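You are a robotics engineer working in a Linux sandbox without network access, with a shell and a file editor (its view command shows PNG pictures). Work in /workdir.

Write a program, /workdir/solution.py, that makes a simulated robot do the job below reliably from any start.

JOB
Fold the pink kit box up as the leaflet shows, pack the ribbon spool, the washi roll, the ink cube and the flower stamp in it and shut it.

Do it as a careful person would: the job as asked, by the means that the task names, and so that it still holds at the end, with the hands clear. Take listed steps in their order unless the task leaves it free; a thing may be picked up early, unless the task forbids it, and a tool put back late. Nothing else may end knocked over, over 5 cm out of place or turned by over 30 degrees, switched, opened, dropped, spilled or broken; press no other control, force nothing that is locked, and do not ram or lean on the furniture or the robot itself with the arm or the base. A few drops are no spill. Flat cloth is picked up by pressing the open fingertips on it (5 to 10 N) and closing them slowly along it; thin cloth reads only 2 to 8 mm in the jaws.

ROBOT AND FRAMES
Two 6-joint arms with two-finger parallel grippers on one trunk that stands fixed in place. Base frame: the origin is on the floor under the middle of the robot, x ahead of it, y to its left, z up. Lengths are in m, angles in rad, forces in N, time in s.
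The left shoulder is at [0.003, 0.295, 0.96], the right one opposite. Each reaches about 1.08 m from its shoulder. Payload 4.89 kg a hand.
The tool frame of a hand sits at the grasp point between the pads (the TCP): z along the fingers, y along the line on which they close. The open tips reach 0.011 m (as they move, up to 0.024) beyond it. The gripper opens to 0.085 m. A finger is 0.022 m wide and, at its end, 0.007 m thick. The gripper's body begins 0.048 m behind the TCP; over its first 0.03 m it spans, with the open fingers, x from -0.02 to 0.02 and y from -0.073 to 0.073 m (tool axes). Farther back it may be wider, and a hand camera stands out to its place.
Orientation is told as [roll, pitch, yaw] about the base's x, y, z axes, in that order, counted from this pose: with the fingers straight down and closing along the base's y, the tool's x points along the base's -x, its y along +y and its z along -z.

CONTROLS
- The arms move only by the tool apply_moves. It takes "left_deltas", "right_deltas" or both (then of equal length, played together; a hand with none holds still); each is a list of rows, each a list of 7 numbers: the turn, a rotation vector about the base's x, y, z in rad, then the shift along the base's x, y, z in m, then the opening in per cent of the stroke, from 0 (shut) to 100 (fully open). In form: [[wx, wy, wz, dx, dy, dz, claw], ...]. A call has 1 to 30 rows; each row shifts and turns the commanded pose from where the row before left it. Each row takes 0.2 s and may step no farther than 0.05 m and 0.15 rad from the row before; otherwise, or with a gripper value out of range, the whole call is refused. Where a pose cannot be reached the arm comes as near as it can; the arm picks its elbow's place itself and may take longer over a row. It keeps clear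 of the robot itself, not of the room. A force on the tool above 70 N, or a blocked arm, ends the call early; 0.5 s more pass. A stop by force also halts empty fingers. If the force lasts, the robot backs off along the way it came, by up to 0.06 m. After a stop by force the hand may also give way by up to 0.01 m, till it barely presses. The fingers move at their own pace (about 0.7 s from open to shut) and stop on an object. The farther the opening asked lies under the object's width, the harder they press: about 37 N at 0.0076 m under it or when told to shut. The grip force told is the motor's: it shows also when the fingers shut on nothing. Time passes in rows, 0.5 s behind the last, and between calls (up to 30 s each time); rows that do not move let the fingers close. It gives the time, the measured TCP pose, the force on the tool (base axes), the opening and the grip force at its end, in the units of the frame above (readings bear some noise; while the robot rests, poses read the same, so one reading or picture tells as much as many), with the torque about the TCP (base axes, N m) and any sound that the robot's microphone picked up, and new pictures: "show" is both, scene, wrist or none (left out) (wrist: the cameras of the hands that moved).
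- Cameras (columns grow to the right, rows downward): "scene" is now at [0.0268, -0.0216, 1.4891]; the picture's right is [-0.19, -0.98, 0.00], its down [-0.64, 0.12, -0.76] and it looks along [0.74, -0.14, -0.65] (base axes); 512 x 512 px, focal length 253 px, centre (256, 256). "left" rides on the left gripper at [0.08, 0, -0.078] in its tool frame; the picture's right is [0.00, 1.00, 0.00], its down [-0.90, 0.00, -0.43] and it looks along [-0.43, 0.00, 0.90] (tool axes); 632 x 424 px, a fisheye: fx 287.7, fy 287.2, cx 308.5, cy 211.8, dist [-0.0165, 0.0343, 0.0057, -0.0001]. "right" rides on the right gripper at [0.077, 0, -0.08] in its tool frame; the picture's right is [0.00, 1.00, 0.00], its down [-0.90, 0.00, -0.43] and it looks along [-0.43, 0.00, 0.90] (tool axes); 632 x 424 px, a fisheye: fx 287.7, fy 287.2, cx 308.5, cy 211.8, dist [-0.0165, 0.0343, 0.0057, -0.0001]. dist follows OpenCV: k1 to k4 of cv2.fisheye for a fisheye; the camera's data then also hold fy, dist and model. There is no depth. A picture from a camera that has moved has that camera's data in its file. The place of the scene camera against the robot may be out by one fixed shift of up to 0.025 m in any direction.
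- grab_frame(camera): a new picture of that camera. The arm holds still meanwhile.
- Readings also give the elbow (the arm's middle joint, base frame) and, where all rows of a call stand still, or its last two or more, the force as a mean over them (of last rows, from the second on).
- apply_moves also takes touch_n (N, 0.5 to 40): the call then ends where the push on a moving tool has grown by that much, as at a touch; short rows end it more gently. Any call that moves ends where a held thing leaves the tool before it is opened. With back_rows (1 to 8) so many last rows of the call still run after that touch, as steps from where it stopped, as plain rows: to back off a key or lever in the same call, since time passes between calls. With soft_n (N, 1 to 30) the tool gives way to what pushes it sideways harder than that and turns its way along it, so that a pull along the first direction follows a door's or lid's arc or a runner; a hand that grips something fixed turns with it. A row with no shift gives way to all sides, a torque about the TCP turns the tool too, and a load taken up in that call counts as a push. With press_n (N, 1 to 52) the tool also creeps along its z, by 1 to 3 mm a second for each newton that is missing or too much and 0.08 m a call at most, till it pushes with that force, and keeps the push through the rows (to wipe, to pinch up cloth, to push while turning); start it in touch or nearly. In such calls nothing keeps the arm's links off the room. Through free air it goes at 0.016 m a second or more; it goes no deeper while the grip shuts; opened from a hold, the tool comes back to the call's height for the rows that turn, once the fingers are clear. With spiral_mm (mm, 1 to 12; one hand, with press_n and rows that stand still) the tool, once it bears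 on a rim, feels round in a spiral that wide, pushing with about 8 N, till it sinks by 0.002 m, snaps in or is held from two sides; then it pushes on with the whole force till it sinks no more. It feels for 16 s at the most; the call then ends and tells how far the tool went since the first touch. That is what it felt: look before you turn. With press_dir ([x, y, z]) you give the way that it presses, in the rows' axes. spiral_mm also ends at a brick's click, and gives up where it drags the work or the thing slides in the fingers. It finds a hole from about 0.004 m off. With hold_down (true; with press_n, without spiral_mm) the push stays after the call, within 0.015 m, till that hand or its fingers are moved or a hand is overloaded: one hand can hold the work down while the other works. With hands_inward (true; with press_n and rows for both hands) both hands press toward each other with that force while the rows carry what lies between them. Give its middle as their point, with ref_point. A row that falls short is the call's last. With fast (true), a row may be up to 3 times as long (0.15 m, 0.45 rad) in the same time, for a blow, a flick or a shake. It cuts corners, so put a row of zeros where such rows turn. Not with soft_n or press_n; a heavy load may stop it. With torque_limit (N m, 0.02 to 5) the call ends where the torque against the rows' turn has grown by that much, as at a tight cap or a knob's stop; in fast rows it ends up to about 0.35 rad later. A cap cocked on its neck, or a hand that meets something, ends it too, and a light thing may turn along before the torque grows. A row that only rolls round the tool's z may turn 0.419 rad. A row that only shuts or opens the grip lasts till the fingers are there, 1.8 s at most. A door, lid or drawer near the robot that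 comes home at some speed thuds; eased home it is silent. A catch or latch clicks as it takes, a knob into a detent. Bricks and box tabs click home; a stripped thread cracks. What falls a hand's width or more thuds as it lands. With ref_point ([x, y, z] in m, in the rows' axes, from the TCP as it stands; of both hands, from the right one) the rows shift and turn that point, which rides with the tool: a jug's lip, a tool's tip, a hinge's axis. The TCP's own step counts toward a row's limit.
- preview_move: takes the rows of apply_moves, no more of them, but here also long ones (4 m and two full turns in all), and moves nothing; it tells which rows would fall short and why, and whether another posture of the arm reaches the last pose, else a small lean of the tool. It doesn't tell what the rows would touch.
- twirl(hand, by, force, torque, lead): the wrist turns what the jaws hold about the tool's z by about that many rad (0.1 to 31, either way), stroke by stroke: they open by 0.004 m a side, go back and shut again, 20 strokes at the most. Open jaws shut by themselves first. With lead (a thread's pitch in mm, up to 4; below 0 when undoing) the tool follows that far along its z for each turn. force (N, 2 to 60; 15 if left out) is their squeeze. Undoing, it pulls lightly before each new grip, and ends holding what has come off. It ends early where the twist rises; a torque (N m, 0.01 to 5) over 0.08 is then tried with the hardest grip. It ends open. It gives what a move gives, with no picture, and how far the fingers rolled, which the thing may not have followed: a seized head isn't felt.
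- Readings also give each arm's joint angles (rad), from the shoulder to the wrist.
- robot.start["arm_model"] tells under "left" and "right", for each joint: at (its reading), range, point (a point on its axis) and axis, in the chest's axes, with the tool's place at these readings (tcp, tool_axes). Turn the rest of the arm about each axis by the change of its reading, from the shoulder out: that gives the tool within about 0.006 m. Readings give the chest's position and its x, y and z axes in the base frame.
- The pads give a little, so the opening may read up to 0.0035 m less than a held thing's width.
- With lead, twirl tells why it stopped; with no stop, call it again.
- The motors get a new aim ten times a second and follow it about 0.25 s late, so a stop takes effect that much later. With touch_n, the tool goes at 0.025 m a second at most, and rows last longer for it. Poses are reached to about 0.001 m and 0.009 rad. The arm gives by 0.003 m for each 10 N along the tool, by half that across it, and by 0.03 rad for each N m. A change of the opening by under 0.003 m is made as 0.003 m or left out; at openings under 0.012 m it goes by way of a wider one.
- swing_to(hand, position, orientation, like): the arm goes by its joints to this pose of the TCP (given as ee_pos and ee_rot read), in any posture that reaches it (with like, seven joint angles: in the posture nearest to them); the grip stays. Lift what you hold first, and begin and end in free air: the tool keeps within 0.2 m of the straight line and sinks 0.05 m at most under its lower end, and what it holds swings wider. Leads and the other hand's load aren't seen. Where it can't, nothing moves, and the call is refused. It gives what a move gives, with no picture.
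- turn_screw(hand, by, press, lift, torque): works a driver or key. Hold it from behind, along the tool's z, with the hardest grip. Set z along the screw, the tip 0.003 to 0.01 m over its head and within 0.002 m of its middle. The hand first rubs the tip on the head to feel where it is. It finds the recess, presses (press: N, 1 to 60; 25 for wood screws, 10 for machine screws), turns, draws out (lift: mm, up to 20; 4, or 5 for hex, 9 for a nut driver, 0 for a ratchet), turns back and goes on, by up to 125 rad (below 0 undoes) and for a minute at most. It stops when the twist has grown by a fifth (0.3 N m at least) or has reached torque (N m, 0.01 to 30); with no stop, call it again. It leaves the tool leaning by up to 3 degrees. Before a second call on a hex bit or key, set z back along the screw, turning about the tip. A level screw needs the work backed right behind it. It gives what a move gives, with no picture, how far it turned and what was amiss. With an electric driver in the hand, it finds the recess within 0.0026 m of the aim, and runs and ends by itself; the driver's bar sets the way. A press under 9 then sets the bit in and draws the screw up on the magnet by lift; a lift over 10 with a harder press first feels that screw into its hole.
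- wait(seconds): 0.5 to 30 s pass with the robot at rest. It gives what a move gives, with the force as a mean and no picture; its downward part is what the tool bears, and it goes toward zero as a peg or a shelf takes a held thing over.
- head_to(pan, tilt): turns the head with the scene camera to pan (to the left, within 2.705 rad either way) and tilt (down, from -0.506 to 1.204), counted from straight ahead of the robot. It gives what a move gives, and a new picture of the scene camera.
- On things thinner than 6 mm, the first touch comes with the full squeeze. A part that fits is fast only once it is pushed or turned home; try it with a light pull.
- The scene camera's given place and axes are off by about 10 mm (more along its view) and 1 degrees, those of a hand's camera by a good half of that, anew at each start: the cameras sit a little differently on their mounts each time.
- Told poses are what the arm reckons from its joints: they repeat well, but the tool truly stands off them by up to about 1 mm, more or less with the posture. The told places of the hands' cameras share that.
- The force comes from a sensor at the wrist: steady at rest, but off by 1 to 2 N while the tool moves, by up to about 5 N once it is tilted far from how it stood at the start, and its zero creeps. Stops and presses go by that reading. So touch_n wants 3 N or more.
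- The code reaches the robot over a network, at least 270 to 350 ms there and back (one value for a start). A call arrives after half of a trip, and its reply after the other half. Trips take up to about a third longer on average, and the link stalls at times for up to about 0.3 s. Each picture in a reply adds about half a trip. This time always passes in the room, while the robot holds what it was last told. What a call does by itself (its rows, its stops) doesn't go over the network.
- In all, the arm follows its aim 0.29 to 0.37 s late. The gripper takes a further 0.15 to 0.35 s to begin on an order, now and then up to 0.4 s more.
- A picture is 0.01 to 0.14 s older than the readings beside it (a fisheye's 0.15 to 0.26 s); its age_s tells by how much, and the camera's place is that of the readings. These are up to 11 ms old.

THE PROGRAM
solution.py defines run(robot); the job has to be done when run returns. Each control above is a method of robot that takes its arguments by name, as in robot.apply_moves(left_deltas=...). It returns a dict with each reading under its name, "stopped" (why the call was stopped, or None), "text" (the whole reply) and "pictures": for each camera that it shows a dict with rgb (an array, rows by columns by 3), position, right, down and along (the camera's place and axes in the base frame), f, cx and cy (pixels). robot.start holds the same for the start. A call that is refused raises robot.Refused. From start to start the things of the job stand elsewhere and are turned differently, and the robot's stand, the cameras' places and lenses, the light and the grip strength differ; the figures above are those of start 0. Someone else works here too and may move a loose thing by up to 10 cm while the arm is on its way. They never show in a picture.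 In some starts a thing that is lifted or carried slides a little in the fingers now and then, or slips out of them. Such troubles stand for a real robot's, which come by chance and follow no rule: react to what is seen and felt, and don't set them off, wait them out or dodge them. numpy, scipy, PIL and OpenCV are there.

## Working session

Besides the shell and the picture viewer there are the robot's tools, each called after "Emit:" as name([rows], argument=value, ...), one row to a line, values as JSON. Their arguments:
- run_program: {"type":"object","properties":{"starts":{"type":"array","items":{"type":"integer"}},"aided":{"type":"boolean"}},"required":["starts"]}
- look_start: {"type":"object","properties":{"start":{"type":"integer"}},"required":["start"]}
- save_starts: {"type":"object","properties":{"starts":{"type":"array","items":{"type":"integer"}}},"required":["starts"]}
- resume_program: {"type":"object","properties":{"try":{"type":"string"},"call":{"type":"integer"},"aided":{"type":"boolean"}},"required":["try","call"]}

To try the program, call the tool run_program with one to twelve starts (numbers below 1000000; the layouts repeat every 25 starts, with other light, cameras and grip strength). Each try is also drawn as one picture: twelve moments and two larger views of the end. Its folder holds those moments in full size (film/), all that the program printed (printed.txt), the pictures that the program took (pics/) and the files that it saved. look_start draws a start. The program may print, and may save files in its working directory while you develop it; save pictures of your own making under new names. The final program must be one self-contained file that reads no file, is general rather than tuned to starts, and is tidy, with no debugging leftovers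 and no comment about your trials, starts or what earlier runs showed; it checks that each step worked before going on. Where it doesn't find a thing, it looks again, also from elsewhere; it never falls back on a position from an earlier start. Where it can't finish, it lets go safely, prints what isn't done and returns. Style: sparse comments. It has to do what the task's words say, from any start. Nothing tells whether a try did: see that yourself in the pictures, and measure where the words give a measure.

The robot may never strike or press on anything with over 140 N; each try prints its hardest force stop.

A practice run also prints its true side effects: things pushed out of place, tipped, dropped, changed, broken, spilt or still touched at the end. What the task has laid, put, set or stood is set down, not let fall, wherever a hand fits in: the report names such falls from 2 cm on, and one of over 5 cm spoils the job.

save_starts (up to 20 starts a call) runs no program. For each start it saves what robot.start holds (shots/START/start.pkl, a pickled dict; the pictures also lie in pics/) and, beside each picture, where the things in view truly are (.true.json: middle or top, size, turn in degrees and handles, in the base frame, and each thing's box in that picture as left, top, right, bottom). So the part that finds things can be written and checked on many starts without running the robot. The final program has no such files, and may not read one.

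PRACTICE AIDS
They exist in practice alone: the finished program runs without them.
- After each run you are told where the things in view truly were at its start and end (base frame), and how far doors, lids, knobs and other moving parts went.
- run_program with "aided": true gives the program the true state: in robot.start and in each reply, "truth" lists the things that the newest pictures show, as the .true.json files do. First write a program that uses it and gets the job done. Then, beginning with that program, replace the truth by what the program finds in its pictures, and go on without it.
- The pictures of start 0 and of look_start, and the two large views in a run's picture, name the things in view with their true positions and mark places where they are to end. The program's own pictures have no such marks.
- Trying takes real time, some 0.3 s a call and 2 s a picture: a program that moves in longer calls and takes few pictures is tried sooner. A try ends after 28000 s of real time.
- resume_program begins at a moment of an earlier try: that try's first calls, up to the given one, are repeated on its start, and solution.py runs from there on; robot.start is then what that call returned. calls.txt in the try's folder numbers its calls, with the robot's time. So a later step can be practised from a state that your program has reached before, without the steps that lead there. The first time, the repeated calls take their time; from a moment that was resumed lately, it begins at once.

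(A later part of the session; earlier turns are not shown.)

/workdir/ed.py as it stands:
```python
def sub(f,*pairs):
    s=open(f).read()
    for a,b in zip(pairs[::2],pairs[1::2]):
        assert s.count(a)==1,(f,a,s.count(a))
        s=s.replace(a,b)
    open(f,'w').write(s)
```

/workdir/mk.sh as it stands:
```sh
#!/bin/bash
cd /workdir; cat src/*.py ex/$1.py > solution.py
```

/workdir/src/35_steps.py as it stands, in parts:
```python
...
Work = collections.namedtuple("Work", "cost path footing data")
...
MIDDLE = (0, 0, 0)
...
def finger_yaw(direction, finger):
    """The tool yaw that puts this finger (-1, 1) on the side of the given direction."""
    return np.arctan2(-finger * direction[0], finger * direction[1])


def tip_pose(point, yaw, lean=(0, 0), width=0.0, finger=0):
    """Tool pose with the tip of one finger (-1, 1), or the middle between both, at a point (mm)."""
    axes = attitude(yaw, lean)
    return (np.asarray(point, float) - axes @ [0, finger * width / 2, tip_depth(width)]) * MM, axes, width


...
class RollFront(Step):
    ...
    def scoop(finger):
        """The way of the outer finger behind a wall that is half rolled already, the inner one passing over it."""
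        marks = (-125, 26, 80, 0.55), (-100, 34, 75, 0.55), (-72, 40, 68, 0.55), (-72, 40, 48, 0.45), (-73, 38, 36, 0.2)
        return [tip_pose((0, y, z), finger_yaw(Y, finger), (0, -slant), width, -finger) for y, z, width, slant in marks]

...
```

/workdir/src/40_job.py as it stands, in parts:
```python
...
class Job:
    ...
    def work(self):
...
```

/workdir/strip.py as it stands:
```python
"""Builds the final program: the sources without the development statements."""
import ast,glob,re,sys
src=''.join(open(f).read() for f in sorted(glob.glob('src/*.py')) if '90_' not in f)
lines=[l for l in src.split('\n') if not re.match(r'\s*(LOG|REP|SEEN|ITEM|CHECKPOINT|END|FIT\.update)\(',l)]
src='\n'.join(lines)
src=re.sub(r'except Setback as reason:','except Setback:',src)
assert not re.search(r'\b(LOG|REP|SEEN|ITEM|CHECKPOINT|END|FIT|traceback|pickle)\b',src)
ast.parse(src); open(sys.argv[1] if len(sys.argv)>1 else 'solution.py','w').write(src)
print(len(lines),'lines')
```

```bash
cd /workdir; grep -B8 -A12 "#316 STOP" runs/034_start400/log.txt | cut -c1-170; echo; grep -B3 -A3 thud runs/018_start112/log.txt | cut -c1-170; echo; grep -h -E " down -?[0-9]" runs/03[1-7]*/log.txt | sed 's/.* down \([-0-9.]*\).*/\1/' | sort -n | awk '{a[int($1)]++} END{for(k in a) print k, a[k]}' | sort -n
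```

```text
CK 306
== t853 pack the goods left 0.02 None
   #308 item flowe 0.77 [ 159. -439.   24.] err[ 0.6 -0.9] 0 tilt0
   #308 item flowe 0.77 [ 159. -439.   24.] err[ 0.6 -0.9] 0 tilt0
pack flower stamp right 0.0 0.0 [30. 24. 23.]
   #310 item flowe 0.8 [ 159. -438.   24.] err[0.8 0. ] 0 tilt0
  #312 t868 r at flower stamp 0.0 tcp[ 159. -438.   31.] e[-0.1  0.1  0.3] F[-0.6  1.2  0.1] w43.5/0 | 
  #313 t870 r grip tcp[ 159. -438.   32.] e[-0.  -0.   0.8] F[-0.2  0.6  1.2] w29.9/18 | 
   #316 STOP stopped in row 10 (right hand): the held thing left the tool; the commanded pose is now the measured one
SETBACK stopped in row 10 (right hand): the held thing left the tool; the commanded pose is now the measured one
  #320 locate left [0.739 0.   ] -11.4 err[-0.   0.3] 0.6 z-1.2 doubt 1.5 discord 0.00 [10] n72 fit Ls=89 Rs=90 Lfe=90 Rfe=90 Lbe=86 Rbe=86 front=89 top=90 inner=90 back=
   #320 item ribbo 0.94 [-26. -18.  23.] err[0.6 1.5] 44 tilt0
   #320 item washi 0.92 [-28.  27.  19.] err[0.  1.3] -45 tilt0
   #320 item ink c 0.76 [ 30. -21.  23.] err[-0.2  3. ] 0 tilt0
CK 320
== t887 pack the goods left 0.02 None
   not seen flower stamp 0.41
   not seen flower stamp 0.0
   not seen flower stamp 0.0
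   #328 item flowe 0.71 [  90. -188.   20.] err[0.7 1.2] 0 tilt0
   #328 item flowe 0.72 [  90. -188.   20.] err[0.7 1.2] 0 tilt0

CHECKPOINT front 83
plan left (array([-77., 195.,   0.]), -1) 0.0065 (30, 130, 2.8) (array([ 30., 127.,  31.]), np.float64(1.69), array([ 0.07, -0.55]))
#87 t251 r hold tcp[ 29. 127.  26.] e[0. 0. 0.] F[ 1.   3.9 29.1] w0 |  
   TXT heard: thud, thud
   STOP stopped in row 11 (left hand): the force on the tool changed by as much as was asked; the 
#89 t259 l touch -0.1 tcp[-94. 195.  22.] e[0. 0. 0.] F[ 0.4 -0.  -0.2] w60 |  
#90 t261 l in tcp[-84. 195.  22.] e[-0.4  0.3  0.2] F[-0.9 -0.2  1.7] w60 |  

-3 1
-2 3
-1 1
0 119
1 1
3 2
4 2
5 1
6 1
19 1
```

```bash
cd /workdir; sed -n '/^class RollFront/,/^class Rock/p' src/35_steps.py; cat src/25_vision.py | sed -n 1,80p; cat src/27_table.py
```

```text
class RollFront(Step):
    """Sweeps the front wall up, rolls its upper half over the ears and presses the tabs home."""
    label, spots = "roll the front wall over and lock its tabs", LiftFront.spots
    result = {"front": 90, "top": 90, "inner": 90,
              ("side", -1): 89, ("side", 1): 89, ("front ear", -1): 90, ("front ear", 1): 90}
    mishaps = [dict(zip(("front", "top", "inner"), folds)) for folds in
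               ((0, 0, 0), (30, 23, 1), (52, 30, 3), (52, 56, 7), (52, 56, 30), (52, 56, 55), (32, 56, 40))]
    sweeps = [{"top": a, "inner": a} for a in (20, 45, 65)]

    def __init__(self):
        marks = (-180, 15, 0), (-150, 50, 0), (-78, 78, 0), (-41, 58, 46.0), (-41, 14)
        self.works = [Work(0.0, [self.astride(finger, *mark) for mark in marks], MIDDLE, finger) for finger in (-1, 1)]
        self.scoops = [Work(0.0, self.scoop(work.data) + work.path[3:], MIDDLE, work.data) for work in self.works]
        self.clicks = 0

    def works_from(self, folds):
        return self.scoops if folds.get("inner", 0) > 20 else self.works

    @staticmethod
    def astride(finger, y, z, width=32.0):
        """The inner finger's pad at y and z."""
        return tip_pose((0, y, z), finger_yaw(Y, finger), width=width, finger=finger)

    @staticmethod
    def scoop(finger):
        """The way of the outer finger behind a wall that is half rolled already, the inner one passing over it."""
        marks = (-125, 26, 80, 0.55), (-100, 34, 75, 0.55), (-72, 40, 68, 0.55), (-72, 40, 48, 0.45), (-73, 38, 36, 0.2)
        return [tip_pose((0, y, z), finger_yaw(Y, finger), (0, -slant), width, -finger) for y, z, width, slant in marks]

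    def sweep(self, job, hand, at):
        job.travel(hand, job.box.put(at(-180, 15, 0)))
        # A single fingertip curls when its back is pushed, so the jaws stay shut till the panel lies level.
        job.go(hand, [at(y, z, 0) for y, z in ((-150, 50), (-125, 68), (-100, 76), (-78, 78))], pace=10)
        job.go(hand, [at(y, z, 0) for y, z in ((-62, 75), (-50, 68), (-41, 58))], pace=5)
        for width in (10.0, 20.0, 32.0, 46.0):
            job.go(hand, [at(-41, 58, width)] * 3)
        REP(job, hand, 'open', True)
        if job.go(hand, [at(-41, 36, 46.0)], pace=5, touch_n=15):
            REP(job, hand, 'jam', True)
            raise Setback("the fingers do not get astride the front wall")
        REP(job, hand, 'astride', True)
        job.go(hand, [at(-41, 36, 39.0)] * 3)

    def perform(self, job, hand, finger):
        at = functools.partial(self.astride, finger)

        def middle(z, width=0.0):
            return at(-63.3 + width / 2, z, width)

        if self.works_from(job.box.folds) is self.scoops:
            first, *way = self.scoop(finger)
            job.travel(hand, job.box.put(first))
            job.go(hand, [pose for pose in way for _ in range(3)], pace=6)
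            REP(job, hand, 'scoop', True)
        else:
            self.sweep(job, hand, at)
        job.go(hand, [at(-41, 36)] * 3 + [at(-41, 25)], pace=5)
        for y in (-38, -35, -32):
            if not job.go(hand, [at(y, 10, y + 70), at(y, 4.5, y + 70)], pace=5, touch_n=12):
                break
            REP(job, hand, 'jam', True)
            # A fingertip that has curled on the slope straightens when it is lifted.
            job.go(hand, [at(y, 38, y + 70)] + [at(y + 3, 38, y + 73)] * 3, pace=10)
            REP(job, hand, 'lifted', True)
        else:
            raise Setback("the inner wall does not go down")
        REP(job, hand, 'down', True)
        job.arms.clicks = 0
        # The inner wall rides up on its tabs, so the jaws rise with it as they shut.
        for z, width in ((4.5, 26.0), (5.5, 20.0), (6.5, 15.0)):
            job.go(hand, [at(-68.5 + width, z, width)] * 3)
        for z in (7.5, 9, 10.5, 12):
            job.go(hand, [middle(z)] * 3)
            REP(job, hand, 'pinch', True)
            if job.arms.opening(hand) < 11:
                break
        job.go(hand, [middle(z, 24.0)] * 4 + [middle(60, 24.0)] + [middle(60)] * 4 + [middle(53)], pace=15)
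        job.go(hand, [middle(35)], pace=3)
        REP(job, hand, 'pressed')
        job.go(hand, [middle(75)], pace=10)
        self.clicks = job.arms.clicks

    def is_done(self, job, view):
        return self.clicks > 0 and super().is_done(job, view)


class Rock(Step):


# ---------------------------------------------------------------- pictures

PINK, CARD_BLUE = 0.07, 1.055
MOUNT_PLAY = {"scene": [0.02] * 3 + [0.02] * 3, "left": [0.012] * 3 + [0.006] * 3, "right": [0.012] * 3 + [0.006] * 3}


class View:
    """A picture with its camera; `mounts` holds each camera's error of turn and place, `tint` is its blue cast."""

    def __init__(self, name, picture, mounts, tint=1.0):
        self.name, self.picture, self.mounts = name, picture, mounts
        self.told = np.array([picture["right"], picture["down"], picture["along"]], float).T
        self.focal = np.array([picture["f"], picture.get("fy", picture["f"])], float)
        self.centre = np.array([picture["cx"], picture["cy"]], float)
        self.lens = np.array(picture["dist"], float) if picture.get("model") == "fisheye" else None
        rgb = cv2.GaussianBlur(np.asarray(picture["rgb"], np.float32), (0, 0), 0.8)
        glare = np.clip((rgb[..., 0] - 235) / 20, 0, 1)
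        self.rgb = rgb * np.float32([tint, 1, 1 / tint])
        red, green, blue = cv2.split(self.rgb)
        self.light, self.magenta = red + green + blue, red - 2 * green + blue
        self.red, self.yellow = (red - green) / (self.light + 45), (green - blue) / (self.light + 45)
        self.pink = np.minimum(self.red - 2 * self.yellow, 2 * self.red)
        self.pink += 0.6 * glare * np.maximum(self.pink, 0)
        self.card = ((self.pink > PINK) & (self.light > 90)).astype(np.float32)
        self.wood = ((self.pink < -0.02) & (self.red > 0.02) & (self.light > 120)).astype(np.float32)

    @property
    def eye(self):
        return self.picture["position"] + self.told @ self.mounts[self.name][3:]

    @property
    def axes(self):
        return self.told @ turn(self.mounts[self.name][:3], 1.0)

    def project(self, points):
        seen = (np.asarray(points) - self.eye) @ self.axes
        if self.lens is None:
            return self.centre + self.focal * seen[..., :2] / np.maximum(seen[..., 2:], 1e-3)
        size = np.linalg.norm(seen[..., :2], axis=-1, keepdims=True) + 1e-12
        angle = np.arctan2(size, seen[..., 2:])
        bent = angle * np.polyval([*self.lens[::-1], 1.0], np.minimum(angle, 1.5) ** 2)
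        return self.centre + self.focal * bent * seen[..., :2] / size

    def rays(self, pixels):
        flat = (np.asarray(pixels, float) - self.centre) / self.focal
        if self.lens is None:
            return np.c_[flat, np.ones(len(flat))] @ self.axes.T
        bent = angle = np.linalg.norm(flat, axis=1) + 1e-12
        for _ in range(8):
            angle = bent / np.polyval([*self.lens[::-1], 1.0], np.minimum(angle, 1.5) ** 2)
        return np.c_[flat * (np.sin(angle) / bent)[:, None], np.cos(angle)] @ self.axes.T

    def on_level(self, rays, z):
        return self.eye + rays * ((z - self.eye[2]) / np.minimum(rays[:, 2:], -1e-3))

    def read(self, channel, pixels):
        return ndimage.map_coordinates(channel, [pixels[..., 1], pixels[..., 0]], order=1)

    def from_above(self, channel, middle, size, pitch):
        """The channel as it lies on the level of `middle`; rows run along x, columns along y."""
        steps = (np.arange(size) - (size - 1) / 2) * pitch
        grid = np.stack([*np.meshgrid(steps, steps, indexing="ij"), np.zeros((size, size))], axis=-1) + middle
        return cv2.remap(channel, self.project(grid).astype(np.float32), None, cv2.INTER_LINEAR)


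def card_tint(view, box):
    """How much bluer than it truly is the flat card looks in the picture."""
    pixels = view.project(box.world(box.points()))
    pixels = pixels[view.read(view.card, pixels) > 0.5]
    ratios = view.read(view.rgb[..., 2], pixels) / view.read(view.rgb[..., 1], pixels)
    return np.median(ratios) / CARD_BLUE if len(pixels) > 50 else 1.0


def search_box(view, box, yaws, span, pitch=0.005):
    """The best match of the box's outline, at any of the yaws and up to `span` from its believed place."""
    size = 2 * int(0.4 / pitch) + 1
    wide = size + 2 * int(span / pitch)
    card, wood = (view.from_above(channel, box.place, wide, pitch) for channel in (view.card, view.wood))


# ---------------------------------------------------------------- the table

CELL, CELLS = 0.005, 281
CLUTTER = 0.045  # height allowed for whatever lies on the table


class Table:
    """The bare part of the table top, its front edge, and the limits behind it and at its right end."""

    def __init__(self, views, box):
        self.middle = box.place.copy()
        steps = (np.arange(CELLS) - CELLS // 2) * CELL
        cells = np.stack([*np.meshgrid(steps, steps, indexing="ij"), np.zeros((CELLS, CELLS))], axis=-1) + self.middle
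        blank = box.hides(box.place + 100 * Z, (cells - box.place - 100 * Z).reshape(-1, 3), 4).reshape(CELLS, CELLS)
        around = ndimage.binary_dilation(blank, iterations=10) & ~blank
        seen, alike, woody = np.zeros((3, CELLS, CELLS))
        for view in views:
            pink, red, light, wood = (view.from_above(channel, self.middle, CELLS, CELL)
                                      for channel in (view.pink, view.red, view.light, view.wood))
            sample = around & (wood > 0.5)
            if sample.sum() > 100:
                weight = (light > 0.3 * np.median(light[sample])) / np.linalg.norm(cells - view.eye, axis=-1) ** 2
                seen += weight
                alike += weight * (red > 0.02) * (abs(pink - np.median(pink[sample])) < 0.022)
                woody += weight * (red > 0.02) * (pink < 0.55 * np.median(pink[sample]))
        top = self.patch(blank | (alike > 0.55 * seen))
        self.inward, self.front = self.front_edge(cells[top & ~ndimage.binary_erosion(top)])
        self.along = np.cross(Z, self.inward)
        depth, along = self.depth(cells), cells @ self.along
        top = self.patch((blank | (woody > 0.5 * seen)) & (depth > 0))
        strips = np.round(along[top] / 0.02).astype(int)
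        self.back = np.median(ndimage.maximum(depth[top], strips - strips.min(), np.unique(strips - strips.min())))
        self.end = np.percentile(along[top], 0.2)
        self.free = ndimage.distance_transform_edt(top | (depth < 0.02)) * CELL - CELL / 2
        FIT.update(top=top, share=woody / (seen + 1e-6))

    @staticmethod
    def patch(mask):
        labels, _ = ndimage.label(ndimage.binary_opening(ndimage.binary_closing(mask, iterations=2), iterations=2))
        return labels == labels[CELLS // 2, CELLS // 2]

    def front_edge(self, border):
        """The line on the robot's side that most of the border follows: its inward normal and offset."""
        bearing, best = math.atan2(self.middle[1], self.middle[0]), (0, None)
        for normal in map(heading, bearing + rad(np.arange(-60, 60, 0.5))):
            offsets = border @ normal
            counts, bins = np.histogram(offsets, self.middle @ normal + np.arange(-0.33, 0, CELL))
            counts = np.convolve(counts, np.ones(3), "same")
            if counts.max() > best[0]:
                best = (counts.max(), border[abs(offsets - bins[counts.argmax()] - CELL / 2) < 2 * CELL])
        centre = best[1].mean(0)
        normal = np.r_[np.linalg.svd((best[1] - centre)[:, :2], full_matrices=False)[2][1], 0.0]
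        normal *= np.sign(normal @ self.middle)
        return normal, centre @ normal

    def depth(self, points):
        return points @ self.inward - self.front

    def spans(self, points):
        return (self.depth(points) > 0) & (self.depth(points) < self.back) & (points @ self.along > self.end)

    def distance(self, points):
        """How far the points lie, seen from above, from the nearest thing on the table."""
        cells = (points - self.middle)[:, :2].T / CELL + CELLS // 2
        return ndimage.map_coordinates(self.free, cells, order=1, mode="nearest")

    def room_to_walls(self, balls):
        centres, radii = balls[:, :3], balls[:, 3]
        return (np.minimum(self.back - self.depth(centres), centres @ self.along - self.end) - radii).min()

    def room(self, balls):
        above = np.maximum(balls[:, 2] - self.middle[2] - CLUTTER, 0)
        return min((np.hypot(self.distance(balls[:, :3]), above) - balls[:, 3]).min(), self.room_to_walls(balls))
```

```bash
cd /workdir; cat > /tmp/e.py <<'EOF'
from ed import sub
sub('src/35_steps.py', '''        marks = (-125, 26, 80, 0.55), (-100, 34, 75, 0.55), (-72, 40, 68, 0.55), (-72, 40, 48, 0.45), (-73, 38, 36, 0.2)
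        return [tip_pose((0, y, z), finger_yaw(Y, finger), (0, -slant), width, -finger) for y, z, width, slant in marks]
''', '''        marks = [(-125, 26, 80, 0.55), (-100, 34, 75, 0.55), (-72, 40, 68, 0.55),
                 (-72, 40, 48, 0.45), (-73, 38, 36, 0.2)]
        yaw = finger_yaw(Y, finger)
        return [tip_pose((0, y, z), yaw, (0, -slant), width, -finger) for y, z, width, slant in marks]
''')
sub('src/35_steps.py', "        self.scoops = [Work(0.0, self.scoop(work.data) + work.path[3:], MIDDLE, work.data) for work in self.works]\n",
 "        self.scoops = [work._replace(path=self.scoop(work.data) + work.path[3:]) for work in self.works]\n")
EOF
PYTHONPATH=. python3 /tmp/e.py
python3 strip.py /tmp/s.py; awk 'length>120' /tmp/s.py; wc -l /tmp/s.py; ./mk.sh none; python3 -m pyflakes /tmp/s.py 2>&1 | head
```

```text
1775 lines
1774 /tmp/s.py
python3.13: No module named pyflakes
```

Emit:
run_program(starts=[612,613,614,615,616,617,618,619,620,621,622,623])

```text
start 612: the program ran to its end; ended at 842 s after 290 calls; force stops 0; side effects: none; picture: runs/042_start612/film.png
truly, at the start (base frame, m): pink kit box middle [0.76, -0.028, 0.741], turned -8.0 degrees; ribbon spool middle [0.84, -0.351, 0.754], turned -171.0 degrees; pink kit box inside top [0.76, -0.027, 0.743], turned -8.0 degrees; washi roll middle [0.764, -0.359, 0.752], turned -171.0 degrees; ink cube middle [0.83, -0.266, 0.754], turned -176.0 degrees; flower stamp middle [0.757, -0.274, 0.754], turned -176.0 degrees; pink kit box left back ear middle [0.668, 0.075, 0.741], turned to 0.0 degrees (shut 90.0, open 0.0); pink kit box left side middle [0.655, -0.014, 0.741], turned to -0.0 degrees (shut 90.0, open 0.0); pink kit box left lid wing middle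 [0.69, 0.162, 0.741], turned to 0.0 degrees (shut 90.0, open 0.0); pink kit box left front ear middle [0.643, -0.106, 0.741], turned to -0.0 degrees (shut 90.0, open 0.0); pink kit box back wall middle [0.772, 0.062, 0.741], turned to -0.0 degrees (shut 90.0, open 0.0); pink kit box lid middle [0.784, 0.146, 0.741], turned to -0.0 degrees (shut 90.0, open 0.0); pink kit box front wall middle [0.748, -0.118, 0.741], turned to -0.0 degrees (shut 90.0, open 0.0); pink kit box lid flap middle [0.795, 0.226, 0.741], turned to 0.0 degrees (shut 90.0, open 0.0); pink kit box wall top middle [0.744, -0.146, 0.741], turned to -0.0 degrees (shut 90.0, open 0.0); pink kit box inner wall middle [0.74, -0.172, 0.741], turned to 0.0 degrees (shut 90.0, open 0.0)
truly, at the end (base frame, m): pink kit box middle [0.732, -0.004, 0.741], turned 0.0 degrees; pink kit box inside top [0.732, -0.002, 0.743], turned 0.0 degrees; pink kit box wall top middle [0.732, -0.067, 0.789], turned to 90.7 degrees (shut 90.0, open 0.0); goods tray middle [0.797, -0.312, 0.746], turned -174.0 degrees; pink kit box front wall middle [0.732, -0.071, 0.766], turned to 89.4 degrees (shut 90.0, open 0.0); pink kit box left side middle [0.65, -0.004, 0.766], turned to 89.8 degrees (shut 90.0, open 0.0); pink kit box left lid wing middle [0.655, 0.0, 0.772], turned to 90.4 degrees (shut 90.0, open 0.0); pink kit box back wall middle [0.732, 0.064, 0.766], turned to 87.3 degrees (shut 90.0, open 0.0); pink kit box lid flap middle [0.732, -0.059, 0.771], turned to 87.3 degrees (shut 90.0, open 0.0); pink kit box inner wall middle [0.732, -0.064, 0.766], turned to 88.5 degrees (shut 90.0, open 0.0); pink kit box lid middle [0.732, 0.003, 0.79], turned to 92.3 degrees (shut 90.0, open 0.0)
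truly, parts that move: pink kit box left back ear turns from 90 (shut) to 0 (open) degrees: 0 at the start, -14.3 to 145.6 on the way, 89.4 at the end; pink kit box left side turns from 90 (shut) to 0 (open) degrees: -0 at the start, -0 to 141.4 on the way, 89.8 at the end; pink kit box left lid wing turns from 90 (shut) to 0 (open) degrees: 0 at the start, 0 to 153.8 on the way, 90.4 at the end; pink kit box left front ear turns from 90 (shut) to 0 (open) degrees: -0 at the start, -14.3 to 150.9 on the way, 89.6 at the end; pink kit box back wall turns from 90 (shut) to 0 (open) degrees: -0 at the start, -0.2 to 90.5 on the way, 87.3 at the end; pink kit box lid turns from 90 (shut) to 0 (open) degrees: -0 at the start, -0.2 to 92.6 on the way, 92.3 at the end; pink kit box front wall turns from 90 (shut) to 0 (open) degrees: -0 at the start, -1.7 to 91.6 on the way, 89.4 at the end; pink kit box lid flap turns from 90 (shut) to 0 (open) degrees: 0 at the start, 0 to 131.7 on the way, 87.3 at the end

start 613: the program ran to its end; ended at 932 s after 322 calls; force stops 0; side effects: none; picture: runs/042_start613/film.png
truly, at the start (base frame, m): pink kit box middle [0.778, -0.013, 0.741], turned -136.0 degrees; ribbon spool middle [0.881, -0.339, 0.754], turned 15.0 degrees; pink kit box inside top [0.779, -0.014, 0.743], turned -136.0 degrees; washi roll middle [0.955, -0.323, 0.752], turned 15.0 degrees; ink cube middle [0.899, -0.423, 0.754], turned 10.0 degrees; flower stamp middle [0.972, -0.408, 0.754], turned 10.0 degrees; pink kit box inner wall middle [0.676, 0.091, 0.741], turned to 0.0 degrees (shut 90.0, open 0.0); pink kit box wall top middle [0.695, 0.071, 0.741], turned to -0.0 degrees (shut 90.0, open 0.0); pink kit box right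 front ear middle [0.637, -0.021, 0.741], turned to -0.0 degrees (shut 90.0, open 0.0); pink kit box front wall middle [0.714, 0.052, 0.741], turned to -0.0 degrees (shut 90.0, open 0.0); pink kit box left front ear middle [0.788, 0.127, 0.741], turned to -0.0 degrees (shut 90.0, open 0.0); pink kit box right side middle [0.702, -0.087, 0.741], turned to -0.0 degrees (shut 90.0, open 0.0); pink kit box left side middle [0.853, 0.061, 0.741], turned to -0.0 degrees (shut 90.0, open 0.0); pink kit box right back ear middle [0.765, -0.151, 0.741], turned to 0.0 degrees (shut 90.0, open 0.0); pink kit box back wall middle [0.841, -0.078, 0.741], turned to -0.0 degrees (shut 90.0, open 0.0)
truly, at the end (base frame, m): pink kit box middle [0.723, 0.019, 0.741], turned -156.0 degrees; pink kit box wall top middle [0.697, 0.077, 0.79], turned to 89.6 degrees (shut 90.0, open 0.0); pink kit box front wall middle [0.696, 0.08, 0.766], turned to 89.4 degrees (shut 90.0, open 0.0); pink kit box right back ear middle [0.699, -0.061, 0.766], turned to 89.4 degrees (shut 90.0, open 0.0); pink kit box lid flap middle [0.7, 0.07, 0.77], turned to 87.0 degrees (shut 90.0, open 0.0); pink kit box right lid wing middle [0.655, -0.016, 0.772], turned to 91.6 degrees (shut 90.0, open 0.0); pink kit box right side middle [0.648, -0.014, 0.766], turned to 89.7 degrees (shut 90.0, open 0.0); pink kit box lid middle [0.726, 0.013, 0.789], turned to 92.6 degrees (shut 90.0, open 0.0); pink kit box left lid wing middle [0.794, 0.047, 0.772], turned to 92.9 degrees (shut 90.0, open 0.0); pink kit box left side middle [0.797, 0.053, 0.766], turned to 89.7 degrees (shut 90.0, open 0.0); pink kit box left back ear middle [0.799, -0.016, 0.766], turned to 89.4 degrees (shut 90.0, open 0.0)
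truly, parts that move: pink kit box inner wall turns from 90 (shut) to 0 (open) degrees: 0 at the start, -1.6 to 102.2 on the way, 89.6 at the end; pink kit box wall top turns from 90 (shut) to 0 (open) degrees: -0 at the start, -0.6 to 98 on the way, 89.6 at the end; pink kit box right front ear turns from 90 (shut) to 0 (open) degrees: -0 at the start, -9 to 147.2 on the way, 89.6 at the end; pink kit box front wall turns from 90 (shut) to 0 (open) degrees: -0 at the start, -1.1 to 91.8 on the way, 89.4 at the end; pink kit box left front ear turns from 90 (shut) to 0 (open) degrees: -0 at the start, -2.7 to 149.6 on the way, 89.6 at the end; pink kit box right side turns from 90 (shut) to 0 (open) degrees: -0 at the start, -0 to 138.8 on the way, 89.7 at the end; pink kit box left side turns from 90 (shut) to 0 (open) degrees: -0 at the start, -0 to 135.8 on the way, 89.7 at the end; pink kit box right back ear turns from 90 (shut) to 0 (open) degrees: 0 at the start, -8.9 to 148.4 on the way, 89.4 at the end

start 614: the program ran to its end; ended at 922 s after 323 calls; force stops 0; side effects: none; picture: runs/042_start614/film.png
truly, at the start (base frame, m): pink kit box middle [0.814, -0.035, 0.741], turned 4.0 degrees; ribbon spool middle [0.747, -0.372, 0.754], turned 115.0 degrees; pink kit box inside top [0.814, -0.034, 0.743], turned 4.0 degrees; washi roll middle [0.718, -0.302, 0.752], turned 115.0 degrees; ink cube middle [0.826, -0.339, 0.754], turned 110.0 degrees; flower stamp middle [0.798, -0.27, 0.754], turned 110.0 degrees; pink kit box left back ear middle [0.702, 0.047, 0.741], turned to 0.0 degrees (shut 90.0, open 0.0); pink kit box left side middle [0.709, -0.043, 0.741], turned to -0.0 degrees (shut 90.0, open 0.0); pink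 kit box left lid wing middle [0.706, 0.136, 0.741], turned to 0.0 degrees (shut 90.0, open 0.0); pink kit box left front ear middle [0.716, -0.135, 0.741], turned to -0.0 degrees (shut 90.0, open 0.0); pink kit box back wall middle [0.807, 0.055, 0.741], turned to -0.0 degrees (shut 90.0, open 0.0); pink kit box lid middle [0.801, 0.141, 0.741], turned to -0.0 degrees (shut 90.0, open 0.0); pink kit box lid flap middle [0.795, 0.221, 0.741], turned to 0.0 degrees (shut 90.0, open 0.0); goods tray middle [0.772, -0.32, 0.746], turned 113.0 degrees; pink kit box front wall middle [0.821, -0.126, 0.741], turned to -0.0 degrees (shut 90.0, open 0.0)
truly, at the end (base frame, m): pink kit box inside top [0.738, 0.053, 0.743], turned -12.0 degrees; pink kit box left lid wing middle [0.663, 0.072, 0.772], turned to 89.0 degrees (shut 90.0, open 0.0); pink kit box left side middle [0.657, 0.068, 0.766], turned to 89.7 degrees (shut 90.0, open 0.0); goods tray middle [0.772, -0.32, 0.746], turned 113.0 degrees; pink kit box back wall middle [0.751, 0.118, 0.766], turned to 87.3 degrees (shut 90.0, open 0.0); pink kit box wall top middle [0.724, -0.011, 0.79], turned to 89.7 degrees (shut 90.0, open 0.0); pink kit box lid middle [0.739, 0.059, 0.79], turned to 92.2 degrees (shut 90.0, open 0.0); pink kit box front wall middle [0.724, -0.014, 0.766], turned to 89.4 degrees (shut 90.0, open 0.0); pink kit box inner wall middle [0.725, -0.007, 0.766], turned to 89.5 degrees (shut 90.0, open 0.0); pink kit box lid flap middle [0.726, -0.003, 0.771], turned to 87.4 degrees (shut 90.0, open 0.0)
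truly, parts that move: pink kit box left back ear turns from 90 (shut) to 0 (open) degrees: 0 at the start, -3.5 to 145.3 on the way, 89.4 at the end; pink kit box left side turns from 90 (shut) to 0 (open) degrees: -0 at the start, -0 to 136.2 on the way, 89.7 at the end; pink kit box left lid wing turns from 90 (shut) to 0 (open) degrees: 0 at the start, 0 to 151 on the way, 89 at the end; pink kit box left front ear turns from 90 (shut) to 0 (open) degrees: -0 at the start, -3.6 to 149 on the way, 89.6 at the end; pink kit box back wall turns from 90 (shut) to 0 (open) degrees: -0 at the start, -1 to 90.5 on the way, 87.3 at the end; pink kit box lid turns from 90 (shut) to 0 (open) degrees: -0 at the start, -0.2 to 92.2 on the way, 92.2 at the end; pink kit box lid flap turns from 90 (shut) to 0 (open) degrees: 0 at the start, 0 to 128 on the way, 87.4 at the end; pink kit box front wall turns from 90 (shut) to 0 (open) degrees: -0 at the start, -1.7 to 91.6 on the way, 89.4 at the end

start 615: the program ran to its end; ended at 994 s after 331 calls; force stops 0; side effects: none; picture: runs/042_start615/film.png
truly, at the start (base frame, m): pink kit box middle [0.816, -0.147, 0.741], turned 107.0 degrees; ribbon spool middle [0.863, -0.494, 0.754], turned -179.0 degrees; pink kit box inside top [0.815, -0.147, 0.743], turned 107.0 degrees; washi roll middle [0.787, -0.491, 0.752], turned -179.0 degrees; ink cube middle [0.866, -0.408, 0.754], turned 176.0 degrees; flower stamp middle [0.792, -0.405, 0.754], turned 176.0 degrees; pink kit box right lid wing middle [0.617, -0.107, 0.741], turned to 0.0 degrees (shut 90.0, open 0.0); pink kit box right back ear middle [0.7, -0.071, 0.741], turned to 0.0 degrees (shut 90.0, open 0.0); pink kit box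 lid middle [0.647, -0.197, 0.741], turned to -0.0 degrees (shut 90.0, open 0.0); pink kit box lid flap middle [0.57, -0.22, 0.741], turned to -0.0 degrees (shut 90.0, open 0.0); pink kit box right side middle [0.786, -0.045, 0.741], turned to -0.0 degrees (shut 90.0, open 0.0); pink kit box back wall middle [0.729, -0.172, 0.741], turned to -0.0 degrees (shut 90.0, open 0.0); pink kit box left lid wing middle [0.672, -0.289, 0.741], turned to 0.0 degrees (shut 90.0, open 0.0); pink kit box right front ear middle [0.875, -0.019, 0.741], turned to -0.0 degrees (shut 90.0, open 0.0); pink kit box left back ear middle [0.76, -0.273, 0.741], turned to 0.0 degrees (shut 90.0, open 0.0); pink kit box front wall middle [0.903, -0.121, 0.741], turned to -0.0 degrees (shut 90.0, open 0.0)
truly, at the end (base frame, m): pink kit box inside top [0.694, 0.003, 0.743], turned -12.0 degrees; pink kit box wall top middle [0.681, -0.061, 0.79], turned to 89.9 degrees (shut 90.0, open 0.0); pink kit box left lid wing middle [0.619, 0.021, 0.772], turned to 89.8 degrees (shut 90.0, open 0.0); pink kit box front wall middle [0.68, -0.064, 0.766], turned to 89.4 degrees (shut 90.0, open 0.0); pink kit box left side middle [0.614, 0.018, 0.766], turned to 89.8 degrees (shut 90.0, open 0.0); pink kit box inner wall middle [0.682, -0.057, 0.766], turned to 89.2 degrees (shut 90.0, open 0.0); pink kit box lid flap middle [0.683, -0.053, 0.77], turned to 86.9 degrees (shut 90.0, open 0.0); pink kit box back wall middle [0.708, 0.067, 0.766], turned to 87.4 degrees (shut 90.0, open 0.0); pink kit box lid middle [0.695, 0.008, 0.789], turned to 92.7 degrees (shut 90.0, open 0.0); pink kit box right side middle [0.774, -0.016, 0.766], turned to 89.5 degrees (shut 90.0, open 0.0); goods tray middle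 [0.826, -0.449, 0.746], turned 178.0 degrees
truly, parts that move: pink kit box right lid wing turns from 90 (shut) to 0 (open) degrees: 0 at the start, 0 to 151.9 on the way, 89.6 at the end; pink kit box right back ear turns from 90 (shut) to 0 (open) degrees: 0 at the start, -4.3 to 148.5 on the way, 89.4 at the end; pink kit box lid turns from 90 (shut) to 0 (open) degrees: -0 at the start, -0.2 to 92.7 on the way, 92.7 at the end; pink kit box lid flap turns from 90 (shut) to 0 (open) degrees: -0 at the start, -0 to 132.7 on the way, 86.9 at the end; pink kit box right side turns from 90 (shut) to 0 (open) degrees: -0 at the start, -0 to 136.6 on the way, 89.5 at the end; pink kit box back wall turns from 90 (shut) to 0 (open) degrees: -0 at the start, -2.1 to 90.5 on the way, 87.4 at the end; pink kit box left lid wing turns from 90 (shut) to 0 (open) degrees: 0 at the start, 0 to 152.2 on the way, 89.8 at the end; pink kit box right front ear turns from 90 (shut) to 0 (open) degrees: -0 at the start, -4.4 to 148.6 on the way, 89.6 at the end

start 616: the program ran to its end; ended at 879 s after 305 calls; force stops 0; side effects: none; picture: runs/042_start616/film.png
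truly, at the start (base frame, m): pink kit box middle [0.744, -0.14, 0.741], turned -11.0 degrees; ribbon spool middle [0.822, -0.528, 0.754], turned -139.0 degrees; pink kit box inside top [0.744, -0.138, 0.743], turned -11.0 degrees; washi roll middle [0.763, -0.575, 0.752], turned -139.0 degrees; ink cube middle [0.769, -0.461, 0.754], turned -144.0 degrees; flower stamp middle [0.711, -0.507, 0.754], turned -144.0 degrees; pink kit box left back ear middle [0.658, -0.031, 0.741], turned to 0.0 degrees (shut 90.0, open 0.0); pink kit box left side middle [0.64, -0.119, 0.741], turned to -0.0 degrees (shut 90.0, open 0.0); pink kit box left lid wing middle [0.686, 0.055, 0.741], turned to 0.0 degrees (shut 90.0, open 0.0); pink kit box left front ear middle [0.622, -0.21, 0.741], turned to -0.0 degrees (shut 90.0, open 0.0); goods tray middle [0.766, -0.518, 0.746], turned -142.0 degrees; pink kit box back wall middle [0.762, -0.051, 0.741], turned to -0.0 degrees (shut 90.0, open 0.0); pink kit box lid middle [0.779, 0.033, 0.741], turned to -0.0 degrees (shut 90.0, open 0.0); pink kit box front wall middle [0.726, -0.229, 0.741], turned to -0.0 degrees (shut 90.0, open 0.0); pink kit box wall top middle [0.72, -0.256, 0.741], turned to -0.0 degrees (shut 90.0, open 0.0); pink kit box inner wall middle [0.715, -0.282, 0.741], turned to 0.0 degrees (shut 90.0, open 0.0)
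truly, at the end (base frame, m): pink kit box inside top [0.674, -0.019, 0.743], turned -12.0 degrees; pink kit box wall top middle [0.661, -0.083, 0.79], turned to 90.4 degrees (shut 90.0, open 0.0); pink kit box front wall middle [0.66, -0.086, 0.766], turned to 89.4 degrees (shut 90.0, open 0.0); pink kit box inner wall middle [0.661, -0.079, 0.766], turned to 88.7 degrees (shut 90.0, open 0.0); pink kit box lid flap middle [0.662, -0.075, 0.769], turned to 86.7 degrees (shut 90.0, open 0.0); pink kit box left lid wing middle [0.6, -0.001, 0.771], turned to 92.6 degrees (shut 90.0, open 0.0); pink kit box left side middle [0.594, -0.004, 0.766], turned to 89.9 degrees (shut 90.0, open 0.0); pink kit box back wall middle [0.687, 0.045, 0.766], turned to 87.4 degrees (shut 90.0, open 0.0); pink kit box lid middle [0.675, -0.014, 0.789], turned to 92.9 degrees (shut 90.0, open 0.0); pink kit box right lid wing middle [0.75, -0.032, 0.771], turned to 89.9 degrees (shut 90.0, open 0.0); pink kit box right side middle [0.754, -0.037, 0.766], turned to 89.5 degrees (shut 90.0, open 0.0); goods tray middle [0.766, -0.518, 0.746], turned -142.0 degrees
truly, parts that move: pink kit box left back ear turns from 90 (shut) to 0 (open) degrees: 0 at the start, -13.4 to 147.5 on the way, 89.4 at the end; pink kit box left side turns from 90 (shut) to 0 (open) degrees: -0 at the start, -0 to 141 on the way, 89.9 at the end; pink kit box left lid wing turns from 90 (shut) to 0 (open) degrees: 0 at the start, 0 to 156.3 on the way, 92.6 at the end; pink kit box left front ear turns from 90 (shut) to 0 (open) degrees: -0 at the start, -13.4 to 149.1 on the way, 89.6 at the end; pink kit box back wall turns from 90 (shut) to 0 (open) degrees: -0 at the start, -0.1 to 90.5 on the way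, 87.4 at the end; pink kit box lid turns from 90 (shut) to 0 (open) degrees: -0 at the start, -0.2 to 92.9 on the way, 92.9 at the end; pink kit box front wall turns from 90 (shut) to 0 (open) degrees: -0 at the start, -0.8 to 92.7 on the way, 89.4 at the end; pink kit box wall top turns from 90 (shut) to 0 (open) degrees: -0 at the start, -0.3 to 99.2 on the way, 90.4 at the end

start 617: the program ran to its end; ended at 924 s after 313 calls; force stops 0; side effects: none; picture: runs/042_start617/film.png
truly, at the start (base frame, m): pink kit box middle [0.838, -0.164, 0.741], turned 17.0 degrees; ribbon spool middle [0.753, -0.528, 0.754], turned 123.0 degrees; pink kit box inside top [0.837, -0.163, 0.743], turned 17.0 degrees; washi roll middle [0.715, -0.463, 0.752], turned 123.0 degrees; ink cube middle [0.828, -0.485, 0.754], turned 118.0 degrees; flower stamp middle [0.79, -0.421, 0.754], turned 118.0 degrees; pink kit box left lid wing middle [0.695, -0.02, 0.741], turned to 0.0 degrees (shut 90.0, open 0.0); pink kit box left back ear middle [0.711, -0.108, 0.741], turned to 0.0 degrees (shut 90.0, open 0.0); pink kit box left side middle [0.736, -0.194, 0.741], turned to -0.0 degrees (shut 90.0, open 0.0); pink kit box lid middle [0.787, 0.005, 0.741], turned to -0.0 degrees (shut 90.0, open 0.0); pink kit box lid flap middle [0.764, 0.082, 0.741], turned to 0.0 degrees (shut 90.0, open 0.0); pink kit box back wall middle [0.812, -0.077, 0.741], turned to -0.0 degrees (shut 90.0, open 0.0); pink kit box left front ear middle [0.763, -0.283, 0.741], turned to -0.0 degrees (shut 90.0, open 0.0); pink kit box right lid wing middle [0.877, 0.035, 0.741], turned to 0.0 degrees (shut 90.0, open 0.0); pink kit box right back ear middle [0.913,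 -0.048, 0.741], turned to 0.0 degrees (shut 90.0, open 0.0); pink kit box front wall middle [0.864, -0.251, 0.741], turned to -0.0 degrees (shut 90.0, open 0.0)
truly, at the end (base frame, m): pink kit box inside top [0.69, -0.017, 0.743], turned -13.0 degrees; pink kit box wall top middle [0.675, -0.081, 0.789], turned to 91.0 degrees (shut 90.0, open 0.0); pink kit box front wall middle [0.674, -0.084, 0.766], turned to 89.4 degrees (shut 90.0, open 0.0); pink kit box inner wall middle [0.676, -0.077, 0.766], turned to 88.1 degrees (shut 90.0, open 0.0); pink kit box lid flap middle [0.677, -0.073, 0.771], turned to 87.4 degrees (shut 90.0, open 0.0); pink kit box left lid wing middle [0.616, 0.003, 0.772], turned to 91.5 degrees (shut 90.0, open 0.0); pink kit box left side middle [0.61, 0.0, 0.766], turned to 89.7 degrees (shut 90.0, open 0.0); pink kit box back wall middle [0.705, 0.047, 0.766], turned to 87.3 degrees (shut 90.0, open 0.0); pink kit box lid middle [0.691, -0.012, 0.79], turned to 92.2 degrees (shut 90.0, open 0.0); goods tray middle [0.771, -0.474, 0.746], turned 120.0 degrees; pink kit box right side middle [0.769, -0.038, 0.766], turned to 89.5 degrees (shut 90.0, open 0.0)
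truly, parts that move: pink kit box left lid wing turns from 90 (shut) to 0 (open) degrees: 0 at the start, 0 to 154.9 on the way, 91.5 at the end; pink kit box left back ear turns from 90 (shut) to 0 (open) degrees: 0 at the start, -14.2 to 152 on the way, 89.4 at the end; pink kit box left side turns from 90 (shut) to 0 (open) degrees: -0 at the start, -0 to 141.4 on the way, 89.7 at the end; pink kit box lid turns from 90 (shut) to 0 (open) degrees: -0 at the start, -0.2 to 92.6 on the way, 92.2 at the end; pink kit box lid flap turns from 90 (shut) to 0 (open) degrees: 0 at the start, 0 to 136 on the way, 87.4 at the end; pink kit box back wall turns from 90 (shut) to 0 (open) degrees: -0 at the start, -0.6 to 90.5 on the way, 87.3 at the end; pink kit box left front ear turns from 90 (shut) to 0 (open) degrees: -0 at the start, -14.3 to 148.9 on the way, 89.6 at the end; pink kit box right lid wing turns from 90 (shut) to 0 (open) degrees: 0 at the start, 0 to 152.9 on the way, 90.2 at the end

start 618: the program ran to its end; ended at 890 s after 301 calls; force stops 0; side effects: none; picture: runs/042_start618/film.png
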